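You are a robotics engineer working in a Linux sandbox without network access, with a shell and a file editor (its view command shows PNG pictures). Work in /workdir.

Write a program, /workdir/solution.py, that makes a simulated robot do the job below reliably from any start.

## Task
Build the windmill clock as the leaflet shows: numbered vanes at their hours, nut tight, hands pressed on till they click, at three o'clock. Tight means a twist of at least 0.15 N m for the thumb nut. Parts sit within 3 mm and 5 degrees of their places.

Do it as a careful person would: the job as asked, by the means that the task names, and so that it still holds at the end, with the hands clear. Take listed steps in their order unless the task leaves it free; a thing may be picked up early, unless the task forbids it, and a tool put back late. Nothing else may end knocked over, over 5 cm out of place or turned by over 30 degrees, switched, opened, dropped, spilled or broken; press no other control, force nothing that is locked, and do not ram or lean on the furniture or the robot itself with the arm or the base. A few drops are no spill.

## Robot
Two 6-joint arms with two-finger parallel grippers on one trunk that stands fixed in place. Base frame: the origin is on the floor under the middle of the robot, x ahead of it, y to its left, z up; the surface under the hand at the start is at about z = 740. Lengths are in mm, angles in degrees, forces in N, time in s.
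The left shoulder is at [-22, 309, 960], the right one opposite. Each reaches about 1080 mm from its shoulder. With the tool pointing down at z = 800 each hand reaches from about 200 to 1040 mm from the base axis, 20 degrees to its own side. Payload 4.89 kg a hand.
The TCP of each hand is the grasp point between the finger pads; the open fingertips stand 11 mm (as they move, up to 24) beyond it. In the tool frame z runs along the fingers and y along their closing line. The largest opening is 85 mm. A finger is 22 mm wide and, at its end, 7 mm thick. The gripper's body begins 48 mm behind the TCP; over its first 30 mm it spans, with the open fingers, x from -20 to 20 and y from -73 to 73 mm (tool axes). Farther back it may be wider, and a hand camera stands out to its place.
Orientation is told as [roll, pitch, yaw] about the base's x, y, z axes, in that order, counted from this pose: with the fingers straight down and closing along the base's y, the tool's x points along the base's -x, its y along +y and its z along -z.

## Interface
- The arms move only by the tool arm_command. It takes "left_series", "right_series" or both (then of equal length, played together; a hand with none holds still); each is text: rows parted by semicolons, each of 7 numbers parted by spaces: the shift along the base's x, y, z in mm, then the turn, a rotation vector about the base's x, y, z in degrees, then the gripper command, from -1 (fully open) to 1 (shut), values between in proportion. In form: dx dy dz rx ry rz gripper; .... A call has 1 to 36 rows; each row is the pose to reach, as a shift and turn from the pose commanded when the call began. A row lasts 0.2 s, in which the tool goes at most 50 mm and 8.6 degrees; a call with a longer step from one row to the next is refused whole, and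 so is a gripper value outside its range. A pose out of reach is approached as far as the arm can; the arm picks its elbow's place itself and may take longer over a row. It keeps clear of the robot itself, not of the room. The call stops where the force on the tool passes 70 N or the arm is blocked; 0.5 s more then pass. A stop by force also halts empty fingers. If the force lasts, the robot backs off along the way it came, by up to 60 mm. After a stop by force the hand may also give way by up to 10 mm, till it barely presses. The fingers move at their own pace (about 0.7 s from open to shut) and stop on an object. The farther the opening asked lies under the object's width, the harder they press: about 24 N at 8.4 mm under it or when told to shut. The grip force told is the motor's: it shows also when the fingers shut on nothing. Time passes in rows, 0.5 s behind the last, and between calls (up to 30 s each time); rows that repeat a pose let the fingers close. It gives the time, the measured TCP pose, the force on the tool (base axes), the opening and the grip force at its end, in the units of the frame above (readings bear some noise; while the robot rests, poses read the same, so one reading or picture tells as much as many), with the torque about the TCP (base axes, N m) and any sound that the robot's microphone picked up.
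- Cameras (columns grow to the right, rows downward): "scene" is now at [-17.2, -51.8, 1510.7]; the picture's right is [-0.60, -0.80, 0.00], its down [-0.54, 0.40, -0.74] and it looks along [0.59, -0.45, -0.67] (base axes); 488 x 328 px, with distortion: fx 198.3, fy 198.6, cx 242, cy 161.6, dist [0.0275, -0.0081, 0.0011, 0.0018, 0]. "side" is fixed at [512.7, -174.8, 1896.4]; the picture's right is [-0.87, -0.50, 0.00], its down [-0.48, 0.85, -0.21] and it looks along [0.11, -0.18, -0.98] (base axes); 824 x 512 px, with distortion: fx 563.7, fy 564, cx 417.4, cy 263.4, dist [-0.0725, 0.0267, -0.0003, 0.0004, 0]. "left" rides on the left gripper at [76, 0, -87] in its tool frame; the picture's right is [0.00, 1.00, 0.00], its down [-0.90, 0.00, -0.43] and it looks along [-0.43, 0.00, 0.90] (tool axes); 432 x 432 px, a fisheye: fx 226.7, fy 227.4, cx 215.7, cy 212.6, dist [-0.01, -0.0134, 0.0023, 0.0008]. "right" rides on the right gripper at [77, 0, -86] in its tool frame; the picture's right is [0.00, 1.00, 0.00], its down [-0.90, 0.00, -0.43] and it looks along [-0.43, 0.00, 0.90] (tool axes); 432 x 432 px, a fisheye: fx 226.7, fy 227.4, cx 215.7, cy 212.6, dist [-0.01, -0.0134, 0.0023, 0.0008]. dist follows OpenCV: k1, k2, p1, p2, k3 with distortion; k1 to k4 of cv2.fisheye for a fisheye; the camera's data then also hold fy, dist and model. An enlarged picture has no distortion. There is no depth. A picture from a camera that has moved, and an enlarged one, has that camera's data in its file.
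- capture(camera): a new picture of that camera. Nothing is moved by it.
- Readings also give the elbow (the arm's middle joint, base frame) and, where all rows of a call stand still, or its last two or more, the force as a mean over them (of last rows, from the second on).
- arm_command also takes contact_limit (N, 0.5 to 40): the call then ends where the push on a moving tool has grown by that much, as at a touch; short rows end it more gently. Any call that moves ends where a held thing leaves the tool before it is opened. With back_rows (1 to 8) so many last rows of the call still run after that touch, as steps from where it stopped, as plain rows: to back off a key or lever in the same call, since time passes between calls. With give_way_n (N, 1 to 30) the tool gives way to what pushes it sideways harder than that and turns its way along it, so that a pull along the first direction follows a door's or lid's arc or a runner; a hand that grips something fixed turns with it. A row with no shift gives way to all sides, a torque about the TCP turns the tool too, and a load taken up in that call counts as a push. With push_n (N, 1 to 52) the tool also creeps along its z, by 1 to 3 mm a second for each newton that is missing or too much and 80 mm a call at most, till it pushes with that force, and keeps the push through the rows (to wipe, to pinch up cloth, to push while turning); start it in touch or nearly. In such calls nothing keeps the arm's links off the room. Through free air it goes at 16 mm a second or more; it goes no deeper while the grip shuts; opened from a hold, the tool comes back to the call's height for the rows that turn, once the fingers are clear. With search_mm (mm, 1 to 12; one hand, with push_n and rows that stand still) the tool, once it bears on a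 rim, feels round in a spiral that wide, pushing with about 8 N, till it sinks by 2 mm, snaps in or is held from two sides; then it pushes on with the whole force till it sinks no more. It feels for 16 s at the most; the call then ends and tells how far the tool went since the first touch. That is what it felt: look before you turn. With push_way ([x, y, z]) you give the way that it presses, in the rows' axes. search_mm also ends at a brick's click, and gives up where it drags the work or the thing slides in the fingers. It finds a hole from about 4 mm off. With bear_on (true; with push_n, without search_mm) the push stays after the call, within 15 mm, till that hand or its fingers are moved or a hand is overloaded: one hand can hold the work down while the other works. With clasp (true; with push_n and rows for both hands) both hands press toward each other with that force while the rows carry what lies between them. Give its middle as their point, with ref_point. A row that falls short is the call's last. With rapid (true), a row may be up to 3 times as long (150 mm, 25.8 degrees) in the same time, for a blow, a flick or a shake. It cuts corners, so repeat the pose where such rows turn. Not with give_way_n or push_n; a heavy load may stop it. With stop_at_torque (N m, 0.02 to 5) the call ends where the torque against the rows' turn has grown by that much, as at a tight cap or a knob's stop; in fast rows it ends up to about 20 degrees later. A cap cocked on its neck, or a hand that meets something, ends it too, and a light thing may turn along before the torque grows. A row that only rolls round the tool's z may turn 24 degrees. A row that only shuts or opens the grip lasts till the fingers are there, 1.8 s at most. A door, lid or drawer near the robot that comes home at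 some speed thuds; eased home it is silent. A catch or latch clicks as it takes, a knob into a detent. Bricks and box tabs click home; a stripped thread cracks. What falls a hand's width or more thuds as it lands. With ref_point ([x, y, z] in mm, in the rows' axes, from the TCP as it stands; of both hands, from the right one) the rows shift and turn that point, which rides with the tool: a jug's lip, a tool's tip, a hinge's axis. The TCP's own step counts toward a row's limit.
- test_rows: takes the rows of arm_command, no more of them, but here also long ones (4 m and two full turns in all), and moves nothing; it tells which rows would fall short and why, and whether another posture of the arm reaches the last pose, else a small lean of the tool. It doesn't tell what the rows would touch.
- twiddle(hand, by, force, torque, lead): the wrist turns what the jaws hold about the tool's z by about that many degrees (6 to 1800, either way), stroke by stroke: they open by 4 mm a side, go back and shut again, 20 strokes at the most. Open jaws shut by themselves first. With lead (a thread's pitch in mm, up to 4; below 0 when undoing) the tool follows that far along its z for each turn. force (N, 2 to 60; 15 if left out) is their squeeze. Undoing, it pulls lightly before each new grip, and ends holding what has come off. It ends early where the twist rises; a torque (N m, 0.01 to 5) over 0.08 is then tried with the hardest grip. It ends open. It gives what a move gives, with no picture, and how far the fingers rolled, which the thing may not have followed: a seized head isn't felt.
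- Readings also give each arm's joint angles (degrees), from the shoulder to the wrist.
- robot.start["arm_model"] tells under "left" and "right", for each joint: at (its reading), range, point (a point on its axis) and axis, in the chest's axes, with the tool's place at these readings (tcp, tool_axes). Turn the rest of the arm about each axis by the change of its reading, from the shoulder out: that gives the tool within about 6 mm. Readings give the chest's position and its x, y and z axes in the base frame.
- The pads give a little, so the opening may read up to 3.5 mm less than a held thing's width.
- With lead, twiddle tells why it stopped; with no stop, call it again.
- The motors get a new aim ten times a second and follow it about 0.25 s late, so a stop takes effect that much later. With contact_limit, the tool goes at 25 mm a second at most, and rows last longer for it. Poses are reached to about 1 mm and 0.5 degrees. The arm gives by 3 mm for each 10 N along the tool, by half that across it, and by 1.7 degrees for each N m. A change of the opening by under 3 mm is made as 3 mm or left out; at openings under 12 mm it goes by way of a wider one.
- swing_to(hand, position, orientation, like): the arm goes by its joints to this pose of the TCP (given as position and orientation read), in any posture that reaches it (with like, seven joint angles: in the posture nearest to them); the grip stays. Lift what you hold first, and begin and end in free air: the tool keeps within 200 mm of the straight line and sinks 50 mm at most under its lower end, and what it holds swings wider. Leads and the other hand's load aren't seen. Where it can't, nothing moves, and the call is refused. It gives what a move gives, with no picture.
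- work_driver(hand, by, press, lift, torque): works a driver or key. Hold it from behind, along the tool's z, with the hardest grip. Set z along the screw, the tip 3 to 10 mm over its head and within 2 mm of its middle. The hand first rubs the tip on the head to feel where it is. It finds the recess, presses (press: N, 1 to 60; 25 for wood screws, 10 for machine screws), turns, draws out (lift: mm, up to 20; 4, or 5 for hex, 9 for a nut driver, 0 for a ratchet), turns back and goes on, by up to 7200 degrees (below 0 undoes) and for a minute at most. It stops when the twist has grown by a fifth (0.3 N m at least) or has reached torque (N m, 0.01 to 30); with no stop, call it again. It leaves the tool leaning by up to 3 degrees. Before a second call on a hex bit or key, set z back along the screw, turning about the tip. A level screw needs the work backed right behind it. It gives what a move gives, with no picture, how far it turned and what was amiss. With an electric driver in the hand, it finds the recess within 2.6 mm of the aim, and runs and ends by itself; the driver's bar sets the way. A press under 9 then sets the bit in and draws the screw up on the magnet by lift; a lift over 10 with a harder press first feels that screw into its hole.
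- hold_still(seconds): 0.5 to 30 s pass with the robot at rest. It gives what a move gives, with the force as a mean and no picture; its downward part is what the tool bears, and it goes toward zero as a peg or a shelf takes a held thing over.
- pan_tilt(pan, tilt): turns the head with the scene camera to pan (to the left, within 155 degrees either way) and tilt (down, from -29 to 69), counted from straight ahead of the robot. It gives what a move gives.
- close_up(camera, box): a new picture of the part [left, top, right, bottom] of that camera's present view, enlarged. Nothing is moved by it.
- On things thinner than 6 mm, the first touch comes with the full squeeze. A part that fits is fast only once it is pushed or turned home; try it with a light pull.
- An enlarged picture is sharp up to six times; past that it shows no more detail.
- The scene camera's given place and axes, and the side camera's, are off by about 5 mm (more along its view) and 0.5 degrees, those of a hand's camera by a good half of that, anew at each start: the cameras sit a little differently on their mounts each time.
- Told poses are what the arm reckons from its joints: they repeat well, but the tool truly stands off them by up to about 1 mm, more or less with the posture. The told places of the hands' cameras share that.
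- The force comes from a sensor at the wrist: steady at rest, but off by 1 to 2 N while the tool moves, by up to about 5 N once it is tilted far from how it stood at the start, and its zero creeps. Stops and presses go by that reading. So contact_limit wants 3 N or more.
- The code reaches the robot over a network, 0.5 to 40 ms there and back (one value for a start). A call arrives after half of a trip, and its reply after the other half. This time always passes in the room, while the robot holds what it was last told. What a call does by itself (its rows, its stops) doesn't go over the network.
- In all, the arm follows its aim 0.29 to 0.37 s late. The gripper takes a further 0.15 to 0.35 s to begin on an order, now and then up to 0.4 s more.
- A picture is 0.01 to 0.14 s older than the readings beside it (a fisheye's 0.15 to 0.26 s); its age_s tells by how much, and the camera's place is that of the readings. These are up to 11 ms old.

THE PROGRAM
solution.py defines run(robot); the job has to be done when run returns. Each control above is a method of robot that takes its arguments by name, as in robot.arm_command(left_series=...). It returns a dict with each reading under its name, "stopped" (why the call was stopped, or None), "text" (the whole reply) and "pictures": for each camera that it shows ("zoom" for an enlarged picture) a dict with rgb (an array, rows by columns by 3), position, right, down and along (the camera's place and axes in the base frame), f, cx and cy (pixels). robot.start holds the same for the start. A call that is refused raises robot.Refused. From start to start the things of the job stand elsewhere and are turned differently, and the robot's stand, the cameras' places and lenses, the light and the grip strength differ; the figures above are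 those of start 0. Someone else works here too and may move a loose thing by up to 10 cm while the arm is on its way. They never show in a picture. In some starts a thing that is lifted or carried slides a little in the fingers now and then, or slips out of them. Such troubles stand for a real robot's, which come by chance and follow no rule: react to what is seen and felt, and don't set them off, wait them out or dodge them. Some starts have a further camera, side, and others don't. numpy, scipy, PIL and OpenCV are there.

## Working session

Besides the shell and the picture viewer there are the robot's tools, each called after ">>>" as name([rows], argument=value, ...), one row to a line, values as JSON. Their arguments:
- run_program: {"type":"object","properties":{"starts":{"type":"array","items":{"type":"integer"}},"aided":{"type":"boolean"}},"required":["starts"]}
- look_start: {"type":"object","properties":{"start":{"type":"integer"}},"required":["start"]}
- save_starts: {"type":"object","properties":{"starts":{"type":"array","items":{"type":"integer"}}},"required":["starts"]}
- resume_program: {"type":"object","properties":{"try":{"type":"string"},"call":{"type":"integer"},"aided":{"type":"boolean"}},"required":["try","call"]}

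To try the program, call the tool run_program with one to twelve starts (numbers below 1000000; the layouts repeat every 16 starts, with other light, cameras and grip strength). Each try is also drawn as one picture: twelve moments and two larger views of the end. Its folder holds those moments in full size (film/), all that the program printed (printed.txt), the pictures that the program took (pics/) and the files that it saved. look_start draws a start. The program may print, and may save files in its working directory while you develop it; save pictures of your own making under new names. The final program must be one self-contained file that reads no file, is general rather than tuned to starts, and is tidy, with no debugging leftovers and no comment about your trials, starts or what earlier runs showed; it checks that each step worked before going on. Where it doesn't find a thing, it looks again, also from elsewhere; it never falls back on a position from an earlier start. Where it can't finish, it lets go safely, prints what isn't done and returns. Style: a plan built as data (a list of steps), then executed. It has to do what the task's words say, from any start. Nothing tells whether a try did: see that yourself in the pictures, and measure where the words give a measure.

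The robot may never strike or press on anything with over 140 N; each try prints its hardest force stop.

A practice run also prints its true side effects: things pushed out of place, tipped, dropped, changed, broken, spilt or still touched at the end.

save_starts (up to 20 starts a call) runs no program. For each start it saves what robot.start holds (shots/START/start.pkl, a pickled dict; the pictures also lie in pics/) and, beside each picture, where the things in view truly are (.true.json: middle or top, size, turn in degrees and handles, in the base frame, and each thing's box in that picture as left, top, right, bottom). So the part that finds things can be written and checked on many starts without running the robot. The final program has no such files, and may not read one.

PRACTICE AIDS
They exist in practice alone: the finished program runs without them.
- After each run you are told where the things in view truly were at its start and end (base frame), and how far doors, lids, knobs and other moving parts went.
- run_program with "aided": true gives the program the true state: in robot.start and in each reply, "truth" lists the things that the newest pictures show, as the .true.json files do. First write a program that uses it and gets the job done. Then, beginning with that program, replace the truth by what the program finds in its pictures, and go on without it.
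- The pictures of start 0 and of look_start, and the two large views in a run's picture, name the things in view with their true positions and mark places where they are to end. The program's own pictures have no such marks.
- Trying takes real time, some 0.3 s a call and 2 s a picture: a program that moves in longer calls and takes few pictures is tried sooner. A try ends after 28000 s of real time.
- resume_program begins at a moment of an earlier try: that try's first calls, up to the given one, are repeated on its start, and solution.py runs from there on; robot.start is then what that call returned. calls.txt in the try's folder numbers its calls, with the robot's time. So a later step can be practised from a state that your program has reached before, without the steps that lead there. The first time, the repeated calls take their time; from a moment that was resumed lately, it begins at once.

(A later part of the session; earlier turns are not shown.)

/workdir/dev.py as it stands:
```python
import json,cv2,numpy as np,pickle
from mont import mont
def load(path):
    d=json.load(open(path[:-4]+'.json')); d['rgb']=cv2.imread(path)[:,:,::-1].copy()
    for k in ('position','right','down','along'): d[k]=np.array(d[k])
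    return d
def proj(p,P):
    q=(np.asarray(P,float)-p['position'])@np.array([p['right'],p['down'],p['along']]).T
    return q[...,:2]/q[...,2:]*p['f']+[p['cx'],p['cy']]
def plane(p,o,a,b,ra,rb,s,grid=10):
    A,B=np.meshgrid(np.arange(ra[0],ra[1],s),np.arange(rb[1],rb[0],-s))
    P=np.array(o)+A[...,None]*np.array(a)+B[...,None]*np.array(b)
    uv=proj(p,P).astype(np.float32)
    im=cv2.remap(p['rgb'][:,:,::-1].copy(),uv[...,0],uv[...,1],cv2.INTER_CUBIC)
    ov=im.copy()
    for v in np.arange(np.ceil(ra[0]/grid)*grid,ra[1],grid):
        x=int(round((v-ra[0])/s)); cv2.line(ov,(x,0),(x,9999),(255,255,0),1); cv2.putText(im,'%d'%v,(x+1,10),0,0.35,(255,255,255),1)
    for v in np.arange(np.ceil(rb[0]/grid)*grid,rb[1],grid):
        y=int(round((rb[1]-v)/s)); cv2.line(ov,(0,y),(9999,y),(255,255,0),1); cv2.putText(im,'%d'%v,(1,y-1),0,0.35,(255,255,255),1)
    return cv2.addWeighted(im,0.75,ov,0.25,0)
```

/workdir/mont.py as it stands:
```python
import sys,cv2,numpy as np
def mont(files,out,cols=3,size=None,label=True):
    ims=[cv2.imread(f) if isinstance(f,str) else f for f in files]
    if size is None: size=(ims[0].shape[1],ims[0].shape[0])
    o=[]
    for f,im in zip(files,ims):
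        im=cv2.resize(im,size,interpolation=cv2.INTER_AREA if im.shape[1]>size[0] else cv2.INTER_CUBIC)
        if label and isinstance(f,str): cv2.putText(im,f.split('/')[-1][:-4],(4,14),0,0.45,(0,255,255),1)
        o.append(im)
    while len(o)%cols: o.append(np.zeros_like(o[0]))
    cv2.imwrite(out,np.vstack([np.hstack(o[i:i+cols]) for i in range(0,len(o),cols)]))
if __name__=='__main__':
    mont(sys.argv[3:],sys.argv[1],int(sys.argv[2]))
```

```bash
cd /workdir && cat src/f_planner.py
```

```text
# ---------------------------------------------------------------- how to hold and where to put

RELEASE = 9            # the fingers open by this much to let a part go


def rake_slant(facing, pitch):
    """A cost and a pose for shut fingers that push along x: they ride up on what they overhang."""
    overhang = abs(pitch * np.cos(np.radians(facing)))
    return (1.5 * overhang + 5 * bool(facing % 90),
            level(-0.2 * overhang, 0, 0, facing) @ tilted_tool(0, pitch) @ shift(11 * np.sign(pitch), 0, -fingertip(0)))


RAKES = [rake_slant(facing, pitch) for facing in range(0, 360, 15) for pitch in range(-48, 49, 6)]


def cheapest(costs, allowed):
    """The index of the least finite cost that is allowed, or None."""
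    for flat in np.argsort(costs, axis=None)[:np.isfinite(costs).sum()]:
        index = np.unravel_index(flat, costs.shape)
        if allowed(*index):
            return index
    return None


class Planner:
    """Chooses parts, arms and grasps, places to set a part down, and the way there."""

    RELAY = 70.0       # the cost of setting a part down on its way and taking it anew
    LIFT = 35.0

    def __init__(self, scene):
        self.scene = scene
        self.failures = []     # tool poses at which a grasp went wrong
        self.slips = 0         # how often in a row a load was lost: slanting grasps are shunned the more

    def obstacles(self, but=()):
        scene = self.scene
        frame = apply(scene.wheel, np.vstack([FRAME.surface, (0, 0, SPINDLE_TOP)]))
        return np.vstack([frame] + [part.surface for part in scene.seated + scene.loose if part not in but])

    def efforts(self, tools, lift):
        """What the tool poses cost each arm; infinite if they, or the poses lift higher, are out of reach."""
        return np.array([np.where(arm.reaches(shift(z=lift) @ tools), self.scene.strain(arm, tools), np.inf)
                         for arm in self.scene.arms]) + 0.2 * lean(tools)

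    def penalties(self, tools):
        """A cost for poses much like those that have been tried in vain."""
        return sum(12 * (norm((tools - failed)[..., :3, :] * (40, 40, 40, 1), axis=(-2, -1)) < 14)
                   for failed in self.failures)

    def is_clear(self, tool, widths, obstacles):
        """Whether the hand keeps off the obstacles and the ground at these openings."""
        obstacles = np.vstack([obstacles, apply(shift(z=-1.3) @ self.scene.board, BOARD.points)])
        near = apply(inv(tool), obstacles[norm(obstacles - tool[:3, 3], axis=1) < 170])
        return (CAMERA_HOUSING.clearance(near) > 8
                and self.scene.heights(apply(tool, CAMERA_HOUSING.points), 10).min() > 15
                and all(self.scene.heights(apply(tool, gripper(width).points), 1.5).min() > -0.3
                        and gripper(width).clearance(near) > 1.0 for width in widths))

    def seats(self, kind, hour):
        """The poses in which the part is at its place."""
        return np.array([self.scene.wheel @ seat(kind, hour) @ turn(z=yaw)
                         for yaw in range(0, 360, MODELS[kind].symmetry)])

    def seating(self, kind, hour, tools):
        """The tool poses at the seats for these tools in the part's frame, and their costs by arm."""
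        poses = self.seats(kind, hour)[:, None] @ tools
        costs = self.efforts(poses, MODELS[kind].rise)
        return poses, np.where(lean(poses) <= MODELS[kind].most_lean, costs, np.inf)

    def choose(self, kind, hour):
        """The part, arm and grasp that are best for this place, and whether they do without a relay."""
        scene, model = self.scene, MODELS[kind]
        parts = [part for part in scene.loose if part.kind == kind]
        parts = [part for part in parts if scene.on_wheel(part)] or parts
        picks = np.array([part.pose for part in parts])[:, None] @ model.tools
        puts, put_costs = self.seating(kind, hour, model.tools)
        costs = self.efforts(picks, self.LIFT) + model.costs + self.slips * lean(model.tools)
        costs += np.array([6 * (arm is not scene.working) for arm in scene.arms])[:, None, None]
        costs += np.array([0.02 * norm(part.middle - puts[0, 0, :3, 3]) for part in parts])[:, None]
        costs += self.penalties(picks)
        costs = costs[:, :, None] + np.insert(put_costs, len(puts), self.RELAY, axis=1)[:, None]
        obstacles = [self.obstacles(but=[part]) for part in parts]

        @functools.lru_cache(None)
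        def can_pick(p, g):
            return self.is_clear(picks[p, g], (model.grasps[g].width, model.grasps[g].opening), obstacles[p])

        def allowed(_, p, s, g):
            width = model.grasps[g].width
            return can_pick(p, g) and (s == len(puts) or self.is_clear(puts[s, g], [width + RELEASE], obstacles[p]))

        choice = cheapest(costs, allowed)
        if choice is None:
            return parts[0], None, None, False
        a, p, s, g = choice
        return parts[p], scene.arms[a], model.grasps[g], s < len(puts)

    def prospect(self, part, push):
        """What it costs to push a part this far: it should end in the open, near an arm and well on the board.

        It has to miss the wheel and, if it lies off the board, the board's edge, at which it would jam.
        """
        scene, obstacles, bounds = self.scene, self.obstacles(but=[part]), -20
        if part.middle[2] < scene.board[2, 3] - 2.5:
            obstacles, bounds = np.vstack([obstacles, apply(scene.board, BOARD.surface)]), (-20, 55)
        path = part.surface + np.multiply.outer((0, 0.33, 0.67, 1), push)[:, None]
        radii, places = scene.from_spindle(path), np.array([part.middle, part.middle + push])
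        before, after = abs(apply(inv(scene.board), places)[:, :2]) - BOARD_SIZE / 2
        far = (np.min([norm((places - arm.base)[:, :2], axis=1) for arm in scene.arms], axis=0) - 850).clip(0)
        if (radii.min() < min(radii[0] - 1, (RIM_RADIUS if scene.on_wheel(part) else DIAL_RADIUS) + 10)
                or (after > np.maximum(before + 3, bounds)).any() or before.max() > max(after.max() + 3, 0)
                or far[1] > max(far[0] + 5, 60)):
            return np.inf
        room = KDTree(obstacles[:, :2]).query(path[1:, :, :2], distance_upper_bound=20)[0].clip(0, 20)
        return ((20 - room).mean(1) @ (5, 5, 15) + norm((after + 100).clip(0)) + far[1]
                + 2 * max(DIAL_RADIUS + 10 - radii[-1], 0))

    def stands_behind(self, part, way):
        """Poses for shut fingers that are to push the part this way, at its middle or at an end, and their costs."""
        tall = part.model.shape.points[part.model.shape.points[:, 2] > 4]
        for x, cost in ((tall[:, 0].mean(), 0), (0.8 * tall[:, 0].min(), 30), (0.8 * tall[:, 0].max(), 30)):
            frame = level(*apply(part.pose, (x, 0, 0))[:2], 0, way)
            outline = apply(inv(frame) @ part.pose, tall)
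            rear, _, top = min(outline[abs(outline[:, 1]) < 12], key=lambda point: point[0])
            for extra, slant in RAKES:
                tool = frame @ shift(rear - 17) @ slant
                tips = apply(tool, gripper(0).points)
                rise = 1.5 + max(-self.scene.heights(tips, 2).min(), part.points[:, 2].min() - tips[:, 2].min())
                if tips[:, 2].min() + rise < top - 3:
                    yield shift(z=rise) @ tool, cost + extra

    def raking(self, part):
        """An arm, a pose for its shut fingers behind the part, and a stroke that pushes it to a better place."""
        scene, options = self.scene, []
        for way in heading(scene.board) + np.arange(0, 360, 15):
            along = turn(z=way)[:3, 0]
            prospects = {length: self.prospect(part, (length - 8) * along) for length in (125, 70, 35)}
            if min(prospects.values()) < np.inf:
                options += [(tool, length * along, cost + prospect) for tool, cost in self.stands_behind(part, way)
                            for length, prospect in prospects.items()]
        if not options:
            raise Trouble(f"the {part.kind} cannot be pushed anywhere")
        tools, strokes, costs = map(np.array, zip(*options))
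        ends = np.array([shift(*stroke) @ tool for tool, stroke in zip(tools, strokes)])
        costs = costs + self.efforts(tools, self.LIFT) + self.efforts(ends, self.LIFT) + self.penalties(tools)
        obstacles = self.obstacles()
        fixed = np.vstack([self.obstacles(but=scene.loose), apply(scene.board, BOARD.points)])

        def free_share(k):
            """How much of a stroke the fingers make before they would meet the clock or the board's edge."""
            ahead = (shift(*strokes[k] * count / 16) @ tools[k] for count in range(1, 17))
            clear = (gripper(0).clearance(apply(inv(tool), fixed)) > 0.5 for tool in ahead)
            return sum(itertools.takewhile(bool, clear)) / 16

        choice = cheapest(costs, lambda _, k: self.is_clear(tools[k], [0], obstacles) and free_share(k) > 0.5)
        if choice is None:
            raise Trouble(f"the {part.kind} lies out of reach")
        a, k = choice
        return scene.arms[a], tools[k], free_share(k) * strokes[k]

    def way_out(self, part):
        """The shift that draws a part out from under the vanes' ends, which it would lift off."""
        wheel = self.scene.wheel
        nearest = min((part.points - wheel[:3, 3])[:, :2], key=norm)
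        covered = self.scene.clock.at(wheel).hides(around(part.points, 4), part.middle + (0, 0, 1e4)).any()
        return unit(nearest) * (DIAL_RADIUS + 8 - norm(nearest)) * (covered and norm(nearest) > RIM_RADIUS - 2)

    def working_place(self):
        """Where the frame is to stand, well on the board, so that a nearly upright hand reaches every seat."""
        scene, firm = self.scene, VANE_MODEL.tools[VANE_MODEL.costs < 3]
        tools = np.array([shift(z=VANE_MODEL.rise) @ seat("plain", hour) @ firm for hour in range(1, 12)])
        place, nearer = scene.wheel, shift(*unit(scene.wheel[:3, 3] * (-1, -1, 0)) * 4)
        while (not np.any([arm.reaches(place @ tools, 22) for arm in scene.arms], axis=(0, 2)).all()
               and scene.heights(place[:3, 3], -85) < BOARD_THICKNESS / 2):
            place = nearer @ place
        return place

    def handle(self, place):
        """An arm and a grasp to slide the frame to this place: on the rim's near side, or on a vane's end there."""
        scene, obstacles = self.scene, self.obstacles()
        options = [Grasp(0, turn(z=angle) @ level(109.7, 0, 6 + fingertip(16), yaw) @ DOWN, 16, 34)
                   for angle in range(0, 360, 15) for yaw in (90, -90)]
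        options += [grasp._replace(tool=seat(kind, hour) @ grasp.tool) for kind, hour in scene.mounted
                    if MODELS[kind] is VANE_MODEL for grasp in vane_grasps(42) if lean(grasp.tool) < 1]
        tools = np.array([grasp.tool for grasp in options])
        costs = self.efforts(scene.wheel @ tools, self.LIFT) + self.efforts(place @ tools, self.LIFT)
        costs += [grasp.cost + 0.5 * norm((place @ grasp.tool)[:2, 3]) for grasp in options]
        costs += np.array([3 * (arm is not scene.working) for arm in scene.arms])[:, None]
        choice = cheapest(costs, lambda _, k: self.is_clear(scene.wheel @ tools[k], [options[k].opening], obstacles))
        if choice is None:
            raise Trouble("the frame cannot be grasped")
        return scene.arms[choice[0]], options[choice[1]]

    def best_seat(self, load):
        """The seat that the arm comes to most easily with its load."""
        _, costs = self.seating(load.kind, load.hour, inv(load.hold)[None])
        seats = self.seats(load.kind, load.hour)
        turns = [abs(wrapped(heading(each) - heading(load.pose))) for each in seats]
        return seats[np.argmin(costs[self.scene.arms.index(load.arm), :, 0].clip(0, 1e3) + 0.02 * np.array(turns))]

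    def onward(self, kind, hour, spots):
        """What it costs at best to take a part from each of these spots to its seat."""
        model, obstacles = MODELS[kind], self.obstacles()
        puts, costs = self.seating(kind, hour, model.tools)
        best = np.full(len(spots), 2 * self.RELAY)
        for a, by_seat in enumerate(costs + model.costs):
            seats, least = by_seat.argmin(0), by_seat.min(0)
            usable = (g for g in np.argsort(least) if least[g] < self.RELAY
                      and self.is_clear(puts[seats[g], g], [model.grasps[g].width + RELEASE], obstacles))
            for g in itertools.islice(usable, 12):
                best = np.minimum(best, least[g] + self.efforts(spots @ model.tools[g], self.LIFT)[a])
        return best

    def free_spot(self, load):
        """A free place on the board where the load can be set down, and taken anew for its seat."""
        scene, model, tool = self.scene, MODELS[load.kind], load.stance @ inv(load.hold)
        middle = Part(load.kind, np.eye(4)).middle * (1, 1, 0)
        spots = np.array([level(x, y, 0, yaw) @ shift(*-middle) for x in range(-140, 141, 20)
                          for y in range(-420, 421, 20) for yaw in range(0, 360, 30)])
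        outlines = model.shape.points[::4] @ spots[:, :2, :3].transpose(0, 2, 1) + spots[:, None, :2, 3]
        costs = self.efforts(scene.board @ spots @ tool, self.LIFT)[scene.arms.index(load.arm)]
        usable = np.isfinite(costs) & (abs(outlines) < BOARD_SIZE / 2 - 8).all(axis=(1, 2))
        width, obstacles = round(load.arm.width), self.obstacles()
        tree = KDTree(apply(inv(scene.board), obstacles)[:, :2])
        room = tree.query(outlines[usable], distance_upper_bound=30)[0].min(1).clip(0, 30)
        on_wheel = norm(outlines[usable] - (inv(scene.board) @ scene.wheel)[:2, 3], axis=-1).min(1) < DIAL_RADIUS + 12
        costs = costs[usable] + 2 * (30 - room) + 150 * on_wheel
        spots, costs = scene.board @ spots[usable][room > 8], costs[room > 8]
        costs += sum(0.02 * norm(spots[:, :3, 3] - pose[:3, 3], axis=1) for pose in (load.pose, scene.wheel))
        choice = cheapest(costs + self.onward(load.kind, load.hour, spots),
                          lambda k: self.is_clear(spots[k] @ tool, [width + RELEASE], obstacles))
        if choice is None:
            raise Trouble(f"there is no room to set the {load.kind} down")
        return spots[choice]

    def route(self, load, target):
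        """Tool poses up to the target that keep the load low, yet clear of all that it passes over."""
        arm, obstacles = load.arm, self.obstacles()
        tree = KDTree(obstacles[:, :2])
        moving = np.vstack([apply(load.hold, MODELS[load.kind].shape.points[::2]),
                            gripper(round(arm.width)).points[::2], CAMERA_HOUSING.points])
        line, lifts = [arm.aim] + arm.line(arm.aim, target, 25), []
        for pose in line:
            points = apply(pose, moving)
            floors = [obstacles[near, 2].max(initial=self.scene.board[2, 3] + 10)
                      for near in tree.query_ball_point(points[:, :2], 26)]
            lifts.append(pose[2, 3] + max((np.array(floors) + 9 - points[:, 2]).max(), 0))
        heights = [max(lifts[max(k - 1, 0):k + 2]) for k in range(len(line))]
        return [arm.within_reach(shift(z=z - pose[2, 3]) @ pose) for pose, z in zip(line, heights)] + [target]
```

```bash
cd /workdir && cat src/g_job.py; cat exp/dev.py
```

```text
# ---------------------------------------------------------------- the work

class Load:
    """A part in an arm's fingers, meant for this hour; hold is its pose in the tool frame."""

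    def __init__(self, arm, kind, hour, hold):
        self.arm, self.kind, self.hour, self.hold, self.width = arm, kind, hour, hold, arm.width

    @property
    def pose(self):
        return self.arm.pose @ self.hold

    @property
    def stance(self):
        """The part's pose as it first touches flat ground, with the fingertips level."""
        tool = inv(self.hold)
        closing = tool[:3, 1]
        levelled = turn(*unit(np.cross((0, 0, 1), closing)) * np.degrees(np.arcsin(closing[2])))
        points = np.vstack([MODELS[self.kind].shape.points, apply(tool, gripper(round(self.width)).points)])
        return shift(z=-apply(levelled, points)[:, 2].min()) @ levelled

    @property
    def is_lost(self):
        return self.arm.width < 0.55 * self.width


class Job:
    """The steps of the plan and the moves that they are made of."""

    TRIES = 7
    STANDOFF = 45.0    # the hand looks at a part from this far before its grasp
    BEARING = 4.5      # aiming this much too low makes the arm press with about 9 N
    TIGHT = 0.15       # N m
    FIRM_PUSH = 32.0   # N

    def __init__(self, robot):
        self.link = Link(robot)
        self.scene = Scene(self.link)
        self.planner = Planner(self.scene)
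        self.load = None
        self.home = None           # where the frame stood at first
        self.todo = set(range(len(PLAN)))
        self.fastened = False      # once the nut has been turned, nothing under it is taken off again

    # ------------------------------------------------------------ taking and carrying

    def approach(self, kind, hour):
        """Brings open fingers over a part of this kind, until it is seen to lie as was thought."""
        for _ in range(6):
            self.scene.find(kind)
            part, arm, grasp, direct = self.planner.choose(kind, hour)
            if grasp is None:
                part = self.scene.inspect(part)
                if part and self.planner.choose(kind, hour)[2] is None:
                    self.rake(part)
                continue
            if not arm.calibrated:
                self.scene.calibrate(arm)
            arm.opening = grasp.opening
            self.scene.travel(arm, arm.within_reach(part.pose @ grasp.tool @ shift(z=-self.STANDOFF)))
            seen = self.scene.examine(part, arm)
            if seen is None:
                self.planner.failures.append(part.pose @ grasp.tool)
            elif seen.kind == kind and abs(difference(seen.pose, part.pose)).max() < 2.5:
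                return seen, arm, grasp, direct
        raise Trouble(f"the {kind} is not seen well enough to be grasped")

    def rake(self, part):
        """Pushes a part that cannot be grasped where it lies to a better place, with shut fingers."""
        try:
            arm, tool, stroke = self.planner.raking(part)
        finally:
            self.scene.lose(part)
        arm.opening = 0
        self.scene.travel(arm, tool @ shift(z=-30))
        self.planner.failures.append(tool)
        if not arm.move(tool, step=4, contact_limit=5):
            arm.move(shift(*stroke) @ tool, step=5, contact_limit=5)
        arm.move(shift(*-3 * unit(stroke)) @ arm.aim, arm.aim @ shift(z=-35))
        if self.scene.on_wheel(part):
            self.scene.find_wheel()

    def take(self, kind, hour):
        """Picks up a part of this kind. Tells whether the grasp is fit for its seat."""
        part, arm, grasp, direct = self.approach(kind, hour)
        tool = part.pose @ grasp.tool
        arm.move(tool @ shift(z=-24))
        arm.move(tool, step=5, contact_limit=7)
        short = difference(arm.pose, tool)[:3]
        if norm(short) < 3 and short[2] < 1.3:
            arm.set_opening(0)
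        if abs(arm.width - grasp.width) > 4:
            self.planner.failures.append(tool)
            self.scene.leads.append(part.middle)
            arm.set_opening(grasp.opening)
            arm.move(arm.within_reach(tool @ shift(z=-self.STANDOFF)))
            raise Trouble(f"the fingers did not get hold of the {kind}")
        self.scene.loose.remove(part)
        self.load = Load(arm, kind, hour, inv(arm.pose) @ part.pose)
        way_out = self.planner.way_out(part)
        if way_out.any():
            arm.move(arm.within_reach(shift(*way_out, 1) @ arm.aim), step=5, contact_limit=8)
        return direct

    def carry(self, pose):
        """Brings the load to this pose."""
        load = self.load
        if load.arm.move(*self.planner.route(load, pose @ inv(load.hold))) or load.is_lost:
            raise Trouble(f"the {load.kind} slipped or met something on its way")

    def measure_load(self, also=np.empty((0, 3))):
        """Finds how the load sits in the fingers. Returns the picture, which also shows these points."""
        load, shape = self.load, MODELS[self.load.kind].shape
        points = apply(load.pose, shape.points)
        pictures = [load.arm.picture(np.vstack([around(points, 8), also]))]
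        match = fit(shape, load.pose, pictures, FLAT, 5)
        if match.score < 0.8:
            slid = [load.arm.pose @ shift(x, 0, z) @ turn(y=pitch) @ load.hold
                    for x in (0, -8, 8) for z in (0, 4) for pitch in (0, -12, 12)]
            other = best_of(fit(shape, guess, pictures, FREE, 5) for guess in slid)
            match = other if other.score > match.score + 0.1 else match
        if match.score < 0.45:
            raise Trouble(f"the {load.kind} is not seen in the fingers")
        load.hold = inv(load.arm.pose) @ match.pose
        return pictures

    def let_go(self):
        """Opens the fingers and draws back. Returns the part as it should lie now."""
        load, self.load = self.load, None
        part, arm = Part(load.kind, load.pose), load.arm
        self.planner.slips = self.planner.slips + 1 if load.is_lost else 0
        arm.set_opening(max(arm.width, load.width) + RELEASE)
        arm.move(arm.aim @ shift(z=-15), arm.within_reach(arm.aim @ shift(z=-self.STANDOFF)))
        return part

    def set_down(self):
        """Lays the load on a free place of the board."""
        load, spot = self.load, self.planner.free_spot(self.load)
        self.carry(shift(z=18) @ spot @ load.stance)
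        load.arm.move(shift(z=-6) @ spot @ load.stance @ inv(load.hold), step=3, contact_limit=4)
        self.let_go()
        self.scene.loose.append(Part(load.kind, spot))

    def slide_frame(self, place, leeway):
        """Slides the frame along the board to this place, unless it stands within the leeway of it."""
        scene = self.scene
        if scene.from_spindle(place[None, :3, 3]) > leeway:
            arm, grasp = self.planner.handle(place)
            tool, arm.opening = scene.wheel @ grasp.tool, grasp.opening
            scene.travel(arm, shift(z=35) @ tool)
            if not arm.move(tool, step=5, contact_limit=7):
                arm.set_opening(0)
                arm.move(place @ grasp.tool, step=4, contact_limit=20)
                arm.set_opening(grasp.opening)
            arm.move(shift(z=35) @ arm.aim)
            scene.find_wheel()
        if scene.from_spindle(place[None, :3, 3]) > leeway:
            raise Trouble("the frame did not come along")

    # ------------------------------------------------------------ seating

    def clear_wheel(self, but):
        """Takes loose parts of other kinds off the wheel, the highest first."""
        for part in sorted(self.scene.loose, key=lambda part: -part.middle[2]):
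            if part.kind != but and self.scene.on_wheel(part):
                self.take(part.kind, 12)
                self.set_down()

    def bring(self, kind, hour):
        """Fetches a part and lines it up over its seat. Returns the seat in the wheel's frame."""
        self.clear_wheel(but=kind)
        for _ in range(4):
            if self.take(kind, hour):
                goal = inv(self.scene.wheel) @ self.planner.best_seat(self.load)
                self.carry(self.scene.wheel @ shift(z=MODELS[kind].rise) @ goal)
                self.line_up(goal)
                return goal
            self.set_down()
        raise Trouble(f"the {kind} cannot be brought to its place")

    def measure_both(self):
        """Takes the poses of the load and of the wheel under it from one picture."""
        pictures = self.measure_load(box(self.scene.wheel @ shift(z=20), 60, 60, 0))
        self.scene.track_wheel(pictures, MODELS[self.load.kind].shape.at(self.load.pose))

    def line_up(self, goal):
        """Holds the load right over its seat."""
        load, model = self.load, MODELS[self.load.kind]
        for _ in range(4):
            self.measure_both()
            tool = self.scene.wheel @ shift(z=model.rise) @ goal @ inv(load.hold)
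            if not load.arm.reaches(tool, 2, 174) or lean(tool) > model.most_lean + 4:
                raise Trouble(f"the {load.kind} sits askew in the fingers")
            if abs(difference(tool, load.arm.pose)).max() < 1.5:
                return
            load.arm.move(tool)
        raise Trouble(f"the {load.kind} does not stay in line with its place")

    def settle(self, goal, leeway):
        """Lowers the load to within the leeway of its seat.

        Where it catches, it is lowered once more; a round part then feels for the spindle.
        Failing that, it is lifted and lined up anew. Once it has sunk past a catch, the leeway is wider,
        for it may have slid down in the fingers.
        """
        load, arm, model = self.load, self.load.arm, MODELS[self.load.kind]
        for _ in range(3):
            seated, heights = self.scene.wheel @ goal, []
            tool = seated @ inv(load.hold)
            for feel in (False, False, model is not VANE_MODEL):
                if feel:
                    arm.follow([arm.aim], push_n=9, push_way=[0, 0, -1], search_mm=3)
                else:
                    arm.move(shift(z=arm.pose[2, 3] - tool[2, 3] - 1) @ tool, shift(z=-1.5) @ tool,
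                             step=3, contact_limit=9)
                if load.is_lost:
                    raise Trouble(f"the {load.kind} slipped out of the fingers")
                heights.append(load.pose[2, 3] - seated[2, 3])
                if heights[-1] < leeway + 3 * (heights[0] - heights[-1] > 4.5):
                    return
            arm.move(shift(z=model.rise) @ tool)
            self.line_up(goal)
        raise Trouble(f"the {load.kind} does not go down on its place")

    def look_at_seat(self, arm, part):
        """Returns a picture of the part on the wheel, and takes the wheel's pose from it."""
        scene = self.scene
        pictures = [arm.picture(np.vstack([around(part.points, 10), box(scene.wheel @ shift(z=20), 70, 70, 0)]))]
        scene.track_wheel(pictures, part.model.shape.at(part.pose))
        return pictures

    def release(self, rise=0.0):
        """Lets go of the load and checks that it sits on its seat, or by rise above it."""
        scene, arm, hour = self.scene, self.load.arm, self.load.hour
        part = self.let_go()
        scene.loose.append(part)
        if not scene.is_seated(part.kind, hour, self.look_at_seat(arm, part), rise):
            raise Trouble(f"the {part.kind} does not sit on its place")

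    # ------------------------------------------------------------ turning and pressing

    def wring(self, arm, grip, twist):
        """Grips the nut, bears down so that the frame cannot turn along, twists and opens again."""
        arm.move(grip)
        arm.set_opening(0)
        try:
            if abs(arm.width - 26.5) > 3:
                raise Trouble("the fingers did not get hold of the nut")
            arm.move(shift(z=-self.BEARING) @ grip, step=2.5)
            return twist(arm)
        finally:
            arm.move(shift(z=self.BEARING) @ arm.aim)
            arm.set_opening(38)

    def run_down(self, arm):
        """Turns the nut as far as the wrist goes. Tells whether it met its seat."""
        return arm.move(shift(z=-THREAD_PITCH * 300 / 360) @ arm.aim @ turn(z=300), stop_at_torque=0.15)

    def nip_up(self, arm):
        """Turns the nut by degrees until it is well tight. Returns the twist that it has borne."""
        zero, twists = arm.read("torque")[2], [0, 0]
        while twists[-2] < 2 * self.TIGHT - 0.04 and len(twists) < 18:
            arm.move(arm.aim @ turn(z=3))
            twists = sorted(twists + [arm.read("torque")[2] - zero])
        return twists[-2]

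    def point(self, goal):
        """Turns the clock hand that rests on the spindle until it points at its hour."""
        load = self.load
        for _ in range(4):
            self.measure_both()
            off, hub = wrapped(heading(self.scene.wheel @ goal) - heading(load.pose)), load.pose[:3, 3]
            if abs(off) < 0.8 or self.link.clicked:
                return
            load.arm.move(shift(*hub) @ turn(z=off) @ shift(*-hub) @ load.arm.aim)
        raise Trouble(f"the {load.kind} does not point at its hour")

    def push_home(self, arm):
        """Pushes straight down, harder and harder, until a click is heard or something gives."""
        start, floor = arm.aim, arm.pose[2, 3] - 3.5
        for depth in np.arange(2, 24, 2):
            if not self.link.clicked and arm.read("wrist_force")[2] < self.FIRM_PUSH and arm.pose[2, 3] > floor:
                arm.move(shift(z=-depth) @ start)
        arm.move(shift(z=arm.pose[2, 3] - start[2, 3]) @ start)

    def press_hub(self, arm, hand):
        """Presses a clock hand home with a fingertip on either side of the spindle."""
        arm.opening = 8
        tool = level(*hand.pose[:3, 3], heading(arm.aim @ DOWN)) @ shift(z=9.5 + fingertip(8)) @ DOWN
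        arm.move(shift(z=20) @ tool)
        arm.move(shift(z=-2) @ tool, step=3, contact_limit=4)
        self.push_home(arm)
        arm.move(arm.within_reach(shift(z=self.STANDOFF) @ tool))

    # ------------------------------------------------------------ the steps

    def look_round(self, *_):
        self.scene.spot_wheel()
        for station in self.scene.STATIONS[:2]:
            self.scene.survey(*station)
        self.home = self.scene.wheel

    def draw_frame_near(self, *_):
        self.slide_frame(self.planner.working_place(), 8)

    def set_vane(self, kind, hour):
        self.settle(self.bring(kind, hour), 6.0)
        self.release()
        self.scene.mount(kind, hour)

    def set_cover(self, kind, hour):
        self.settle(self.bring(kind, hour), 12.0)
        self.release()
        self.scene.mount(kind, hour)

    def start_nut(self, kind, hour):
        self.settle(self.bring(kind, hour), THREAD_LENGTH + 3)
        self.release(THREAD_LENGTH)

    def tighten_nut(self, kind, hour):
        scene = self.scene
        nut = Part(kind, scene.wheel @ seat(kind, hour))
        grip = nut.pose @ shift(z=2.8 + fingertip(26)) @ DOWN
        arm = max(scene.arms, key=lambda arm: (min(arm.posture(grip).spare, arm.SPARE_REACH), arm is scene.working))
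        grip, arm.opening = grip @ turn(z=arm.posture(grip).roll - 155), 38
        scene.travel(arm, shift(z=30) @ grip)
        twist, self.fastened = 0.0, True
        for _ in range(12):
            if twist < self.TIGHT + 0.04 and self.wring(arm, grip, self.run_down):
                twist = self.wring(arm, grip, self.nip_up)
        arm.move(arm.within_reach(shift(z=35) @ arm.aim))
        if twist < self.TIGHT + 0.04 or not scene.is_seated(kind, hour, self.look_at_seat(arm, nut)):
            raise Trouble("the nut is not tight on the cover")
        scene.mount(kind, hour)
        print(f"The nut is tight: it bore {twist:.2f} N m.")

    def press_hand(self, kind, hour):
        """A hand that has clicked is fast: from then on it is never lifted again."""
        goal = self.bring(kind, hour)
        arm, self.link.heard = self.load.arm, ""
        try:
            self.settle(goal, 3.0)
            self.point(goal)
            self.push_home(arm)
        except Trouble:
            if not self.link.clicked:
                raise
        if not self.link.clicked:
            self.release()
            self.press_hub(arm, Part(kind, self.scene.wheel @ goal))
        if not self.link.clicked:
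            raise Trouble(f"the {kind} did not click")
        if self.load:
            self.let_go()
        self.scene.mount(kind, hour)

    def put_frame_back(self, *_):
        self.slide_frame(self.home, 15)

    def check_parts(self, *_):
        """Looks the mounted parts over. One that has left its seat is to be set anew, as is what covers it."""
        scene = self.scene
        amiss, cover = scene.amiss(), ("cover", 12)
        if amiss and not self.fastened:
            anew = amiss + [cover, ("nut", 12)]
            if cover in scene.mounted:
                scene.loose.append(Part("cover", scene.wheel @ seat(*cover)))
            scene.mounted = [place for place in scene.mounted if place not in anew]
            self.todo |= {index for index, step in enumerate(PLAN) if step[1:] in anew}
            scene.leads.append(scene.wheel[:3, 3])
        if amiss:
            raise Trouble("not on their seats: " + ", ".join(f"{kind} at {hour}" for kind, hour in amiss))

    # ------------------------------------------------------------ going through the plan

    def free_hand(self):
        if self.load and self.load.is_lost:
            self.scene.leads.append(self.let_go().middle)
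        elif self.load:
            self.set_down()

    def recover(self):
        """Frees the hand after a step went wrong, and takes a fresh look at the clock."""
        self.free_hand()
        if self.scene.wheel is not None:
            self.scene.find_wheel()
            if not self.fastened:
                self.check_parts()

    def work(self):
        """Does the first step that is still to do, until none is left or one has failed too often."""
        failures, troubled = Counter(), False
        while self.todo and failures[min(self.todo)] < self.TRIES:
            index = min(self.todo)
            try:
                if troubled:
                    self.recover()
                self.perform(PLAN[index])
                self.todo.remove(index)
                troubled = False
            except Trouble as trouble:
                print(f"{describe(PLAN[index])}: {trouble}")
                failures[index] += 1
                troubled = True

    def perform(self, step):
        getattr(self, step.action)(step.kind, step.hour)

    def withdraw(self):
        """Lets go of what is still held and takes both hands clear of the work."""
        for move in (self.free_hand, *(functools.partial(self.scene.park, arm) for arm in self.scene.arms)):
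            try:
                move()
            except Trouble as trouble:
                print(f"withdrawing: {trouble}")


def describe(step):
    return step.action.replace("_", " ") + (f" ({step.kind} at {step.hour})" if step.kind else "")


def run(robot):
    job = Job(robot)
    job.work()
    job.withdraw()
    undone = [describe(PLAN[index]) for index in sorted(job.todo)]
    print("Not done: " + ", ".join(undone) if undone else "The clock is built.")


# ======================= development harness (not part of the solution)
import time as _time, pickle as _pickle, traceback as _tb, sys as _sys, json as _json, os as _os
_LOG=open('log.txt','w',buffering=1); _META=[]; _STATES={}; _T0=_time.time()
def ps(T): return '[%.1f %.1f %.1f | yaw %.1f lean %.1f]'%(*T[:3,3],heading(T),lean(T))
def pd(v): return '('+' '.join('%.1f'%x for x in v)+')'
def log(*a): print(*a,file=_LOG)
class Spy:
    def __init__(s, robot, n=0):
        s._r=robot; s.start=robot.start; s.Refused=robot.Refused; s.last=robot.start; s.n=n
    def __getattr__(s, name):
        f=getattr(s._r,name)
        def call(**kw):
            fr=_sys._getframe(1); names=[]
            while fr and len(names)<40: names.append(fr.f_code.co_name); fr=fr.f_back
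            tag='<'.join([n for n in names if n not in ('call','follow','move','picture','<lambda>','<listcomp>','wrapper','travel','<genexpr>')][:2])
            try: r=f(**kw)
            except s.Refused as e: log('REFUSED',name,tag,e); raise
            s.n+=1
            if name in ('close_up','capture'):
                d=dict(list(r['pictures'].values())[0]); d.pop('rgb'); c=kw['camera']; d.update(cam=c,tag=tag,box=kw.get('box'),call=s.n)
                if c in ('left','right'):
                    spin=Rotation.from_euler('xyz',s.last[c+'_orientation'],degrees=True).as_matrix()
                    d.update(tool=rigid(spin,s.last[c+'_position'])@DOWN,width=s.last[c+'_width'])
                    d['mount']=[a.camera.mount for a in _JOB.scene.arms if a.side==c][0]
                    d.update(wheel=_JOB.scene.wheel,board=_JOB.scene.board,mounted=list(_JOB.scene.mounted),loose=[(p.kind,p.pose) for p in _JOB.scene.loose],
                             load=_JOB.load and (_JOB.load.kind,_JOB.load.hold))
                _META.append(d); log('#%d'%s.n,'pic',c,tag)
            else:
                s.last=r; h=kw.get('hand') or ('left' if 'left_series' in kw else 'right' if 'right_series' in kw else (_JOB.scene.working.side if _JOB.scene.working else 'right'))
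                opts={k:v for k,v in kw.items() if not k.endswith('series') and k!='hand'}
                if name!='hold_still' or r.get('heard') or r['stopped'] or 'nut' in tag or 'press' in tag:
                    log('#%d'%s.n,'t%.0f/%.0f'%(r['t'],_time.time()-_T0),name[:4],h[0],tag,opts or '',pd(r[h+'_position']),pd(r[h+'_orientation']),'w',r[h+'_width'],'F',pd(r.get(h+'_mean force',r[h+'_wrist_force'])),'Mz',r[h+'_torque'][2],
                        r.get('heard') or '',('STOP '+r['stopped'][:150]) if r['stopped'] else '')
                extra=[l for l in r['text'].split('\n') if not any(l.startswith(k) for k in ('left','right','t:','chest','head','heard','stopped'))]
                if extra and any(extra): log('   text:',' / '.join(extra)[:500])
            return r
        return call
_fit=fit
def fit(shape,guess,pictures,slack,reach,others=Shape(),calibrate=False):
    m=_fit(shape,guess,pictures,slack,reach,others,calibrate); who=_sys._getframe(1).f_code.co_name
    if who=='<genexpr>': who=_sys._getframe(2).f_code.co_name
    if who in ('measure_load','track_wheel','is_seated','survey'): log('     fit',who,len(shape.points),'%.2f'%m.score,ps(m.pose),pd(difference(m.pose,guess)))
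    return m
def _wrap(cls,name,show):
    f=getattr(cls,name)
    def wrapper(self,*a,**k):
        t=_time.process_time(); r=f(self,*a,**k); log('  ==',name,show(self,a,r),'cpu %.1f'%(_time.process_time()-t)); return r
    setattr(cls,name,wrapper)
_wrap(Scene,'survey',lambda s,a,r:(a,[(p.kind,ps(p.pose),round(p.score,2)) for p in s.loose]))
_wrap(Scene,'examine',lambda s,a,r:r and (r.kind,ps(r.pose),round(r.score,2),pd(difference(r.pose,a[0].pose))))
_wrap(Scene,'calibrate',lambda s,a,r:(ps(s.wheel),pd(difference(a[0].camera.mount,np.eye(4)))))
_wrap(Scene,'find_wheel',lambda s,a,r:ps(s.wheel))
_wrap(Planner,'choose',lambda s,a,r:r[2] and (a,ps(r[0].pose),r[1].side,ps(r[2].tool),r[2].cost,r[2].width,r[2].opening,r[3]))
_wrap(Planner,'free_spot',lambda s,a,r:ps(r))
_wrap(Job,'settle',lambda s,a,r:'%.1f'%(s.load.pose[2,3]-(s.scene.wheel@a[0])[2,3]))
_wrap(Job,'point',lambda s,a,r:pd(difference(s.load.pose,s.scene.wheel@a[0])))
def _state(job):
    S=job.scene
    return dict(home=job.home,todo=set(job.todo),fastened=job.fastened,wheel=S.wheel,board=S.board,mounted=list(S.mounted),loose=[(p.kind,p.pose,p.score) for p in S.loose],leads=list(S.leads),working=S.working and S.working.side,
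        arms={a.side:dict(aim=a.aim,opening=a.opening,mount=a.camera.mount,calibrated=a.calibrated) for a in S.arms},
        load=job.load and (job.load.arm.side,job.load.kind,job.load.hour,job.load.hold))
def _restore(job,st):
    S=job.scene; A={a.side:a for a in S.arms}
    S.wheel,S.board,S.mounted,S.leads,S.working=st['wheel'],st['board'],st['mounted'],st['leads'],A.get(st['working'])
    job.home=st.get('home',st['wheel'])
    S.loose=[Part(*p) for p in st['loose']]; job.fastened=st.get('fastened',('nut',12) in S.mounted)
    for k,v in st['arms'].items(): a=A[k]; a.aim,a.opening,a.camera.mount,a.calibrated=v['aim'],v['opening'],v['mount'],v['calibrated']
    if st['load']: job.load=Load(A[st['load'][0]],*st['load'][1:])
def checkpoint(job,index):
    spy=job.link.robot; _STATES[spy.n]=dict(_state(job),index=index,reading={k:v for k,v in spy.last.items() if k!='pictures'})
    _pickle.dump(dict(states=_STATES,meta=_META,start=spy.start),open('dev.pkl','wb'))
STOP_AT=None; RESUME=None; EXPERIMENT=None
def run(robot):
    global _JOB
    index=0
    if RESUME:
        old=_pickle.load(open('/workdir/runs/%s/dev.pkl'%RESUME[0],'rb')); st=old['states'][RESUME[1]]
        spy=Spy(robot,RESUME[1]); spy.start=old['start']; job=_JOB=Job(spy); spy.last=job.link.reading=st['reading']; _restore(job,st); index=RESUME[2] if len(RESUME)>2 else st['index']
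    else:
        spy=Spy(robot); job=_JOB=Job(spy)
    job.todo=set(range(index,len(PLAN)))
    if RESUME and len(RESUME)==2 and 'todo' in st: job.todo=set(st['todo'])
    class Stop(Exception): pass
    perform=job.perform
    def traced(step):
        nonlocal index
        index=min(job.todo); checkpoint(job,index); log('STEP',index,describe(step),'call',spy.n)
        if step.action==STOP_AT or index==STOP_AT: raise Stop
        perform(step)
    job.perform=traced
    try:
        if EXPERIMENT: EXPERIMENT(job)
        else:
            job.work(); index=min(job.todo,default=len(PLAN))
            checkpoint(job,index); log('END',index,'call',spy.n)
            job.withdraw()
    except Stop: pass
    except BaseException: print(_tb.format_exc()[-700:]); log(_tb.format_exc())
    checkpoint(job,index) if spy.n not in _STATES else None
    print('reached step',index,'of',len(PLAN),'calls',spy.n,'t',spy.last['t'],'real',int(_time.time()-_T0))
_print=print
def print(*a,**k):
    _print(*a,**k)
    if 'file' not in k: _print('PRINT',*a,file=_LOG)
_wrap(Planner,'raking',lambda s,a,r:(r[0].side,ps(r[1]),pd(r[2])))
_wrap(Scene,'amiss',lambda s,a,r:r)
_wrap(Job,'nip_up',lambda s,a,r:r)

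_wrap(Planner,'handle',lambda s,a,r:(r[0].side,ps(r[1].tool),ps(a[0])))
```

```bash
cd /workdir && cat lab.py; cat tmp/q9.py; ls runs | tail -20
```

```text
import pickle,json,time,glob,sys
from mont import mont
def load(*names):
    g={}
    exec(compile(''.join(open(f'/workdir/src/{n}.py').read() for n in names),'sol','exec'),g); return g
globals().update({k:v for k,v in load('a_head','b_shapes','c_vision').items() if not k.startswith('__')})
class Cam:
    def __init__(s,mount=np.eye(4)): s.mount=mount
def pic(d,cam):
    hand=gripper(d['width']).at(d['tool']) if 'tool' in d else Shape()
    p=Picture(d,cam,hand); p.rgb=d['rgb']; return p
def overlay(p,items,k=2,others=Shape()):
    im=cv2.resize(p.rgb[:,:,::-1],None,fx=k,fy=k,interpolation=cv2.INTER_CUBIC)
    for shape,pose in items:
        P,_=shape.edges(apply(inv(pose),p.place[:3,3])); P=apply(pose,P); P=P[p.shows(P)&~others.hides(P,p.place[:3,3])]
        for u in p.project(P): cv2.circle(im,(int((u[0]*k+(k-1)/2)*16),int((u[1]*k+(k-1)/2)*16)),14,(0,255,0),-1,cv2.LINE_AA,4)
    return im
def ps(T): return '[%.1f %.1f %.1f | yaw %.1f lean %.1f]'%(*T[:3,3],heading(T),lean(T))
G=load('a_head','b_shapes','c_vision','d_arm','e_scene','f_planner','g_job'); globals().update({k:v for k,v in G.items() if not k.startswith('__')})
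class FakeRobot:
    def __init__(s,n): s.start=pickle.load(open(f'/workdir/shots/{n%16}/start.pkl','rb'))
def truth(n):
    T={}
    for f in glob.glob(f'/workdir/shots/{n%16}/pics/*.true.json'):
        for t in json.load(open(f))['things']: T[(t['name'],tuple(t['centre']))]=t
    return list(T.values())
NAMES={'plain vane':'plain','number three vane':'III','number six vane':'VI','number nine vane':'IX','hub cover':'cover','thumb nut':'nut','hour hand':'hour hand','minute hand':'minute hand'}
def rundata(run): return pickle.load(open(f'/workdir/runs/{run}/dev.pkl','rb'))
def runpic(run,call,D=None):
    D=D or rundata(run); d=dict([m for m in D['meta'] if m['call']==call][0])
    files=sorted(glob.glob(f'/workdir/runs/{run}/pics/*_zoom.png'),key=lambda f:int(f.split('/')[-1].split('_')[0]))[-len(D['meta']):]
    d['rgb']=cv2.imread(files[[m['call'] for m in D['meta']].index(call)])[:,:,::-1].copy()
    p=pic(d,Cam(d.get('mount',np.eye(4)))); p.d=d; return p
def clock_of(mounted): return FRAME+joined(MODELS[k].shape.at(seat(k,h)) for k,h in mounted)
def sheet(ims,cols=3,size=520,out='/workdir/tmp/a.png'):
    ims=[cv2.copyMakeBorder(cv2.resize(i,None,fx=size/max(i.shape[:2]),fy=size/max(i.shape[:2]),interpolation=cv2.INTER_AREA),0,size,0,size,0)[:size,:size] for i in ims]
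    ims+=[0*ims[0]]*(-len(ims)%cols)
    cv2.imwrite(out,np.vstack([np.hstack(ims[k:k+cols]) for k in range(0,len(ims),cols)]))
def auto(p,k=2):
    d=p.d; items=[]; others=Shape()
    if d.get('load'): items.append((MODELS[d['load'][0]].shape,d['tool']@d['load'][1])); others=items[0][0].at(items[0][1])
    im=overlay(p,items+[(MODELS[k_].shape,T) for k_,T in d['loose']],k)
    im2=overlay(p,[(clock_of(d['mounted']),d['wheel'])],k,others)
    m=(im2[...,1]>200)&(im2[...,0]<80)&(im2[...,2]<80); im[m]=(255,255,0)
    return im
class FakeLink:
    def __init__(s,start): s.robot=type('R',(),{'start':start})(); s.reading=start
def scene_at(run,call,D=None):
    D=D or rundata(run); d=[m for m in D['meta'] if m['call']==call][0]
    S=Scene(FakeLink(D['start'])); S.wheel,S.board,S.mounted=d['wheel'],d['board'],list(d['mounted']); S.loose=[Part(k,T) for k,T in d['loose']]
    return S
from lab import *
import os
for R in sorted(os.listdir('runs')):
    if not R.startswith(('044','039')): continue
    D=rundata(R); cs=[m for m in D['meta'] if m['tag'].startswith('survey')]
    out=[]
    for k in range(0,min(len(cs),80),4):
        tiles=[runpic(R,m['call'],D) for m in cs[k:k+4]]; b=cs[k]['board']
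        ms=[fit(BOARD,b@shift(y=y),tiles,FLAT,15) for y in (0,-20,20,-40,40)]
        m=best_of(ms); second=max([x.score for x in ms if norm((x.pose-m.pose)[:3,3])>4],default=0)
        c=apply(inv(b),np.mean([t.place[:3,3] for t in tiles],0))
        loc=(inv(D['states'][min(k_ for k_ in D['states'] if k_>0)]['wheel'])@m.pose)
        out.append('%d:%.2f/%.2f(%.0f,%.0f)'%(c[1],m.score,second,*loc[:2,3]))
    print(R,*out)
039_start106
039_start107
039_start108
039_start109
039_start112
039_start117
039_start17
039_start30
040_start112
041_start117
042_start112
043_start112
044_start128
044_start130
044_start131
044_start132
044_start134
044_start137
044_start139
044_start143
```

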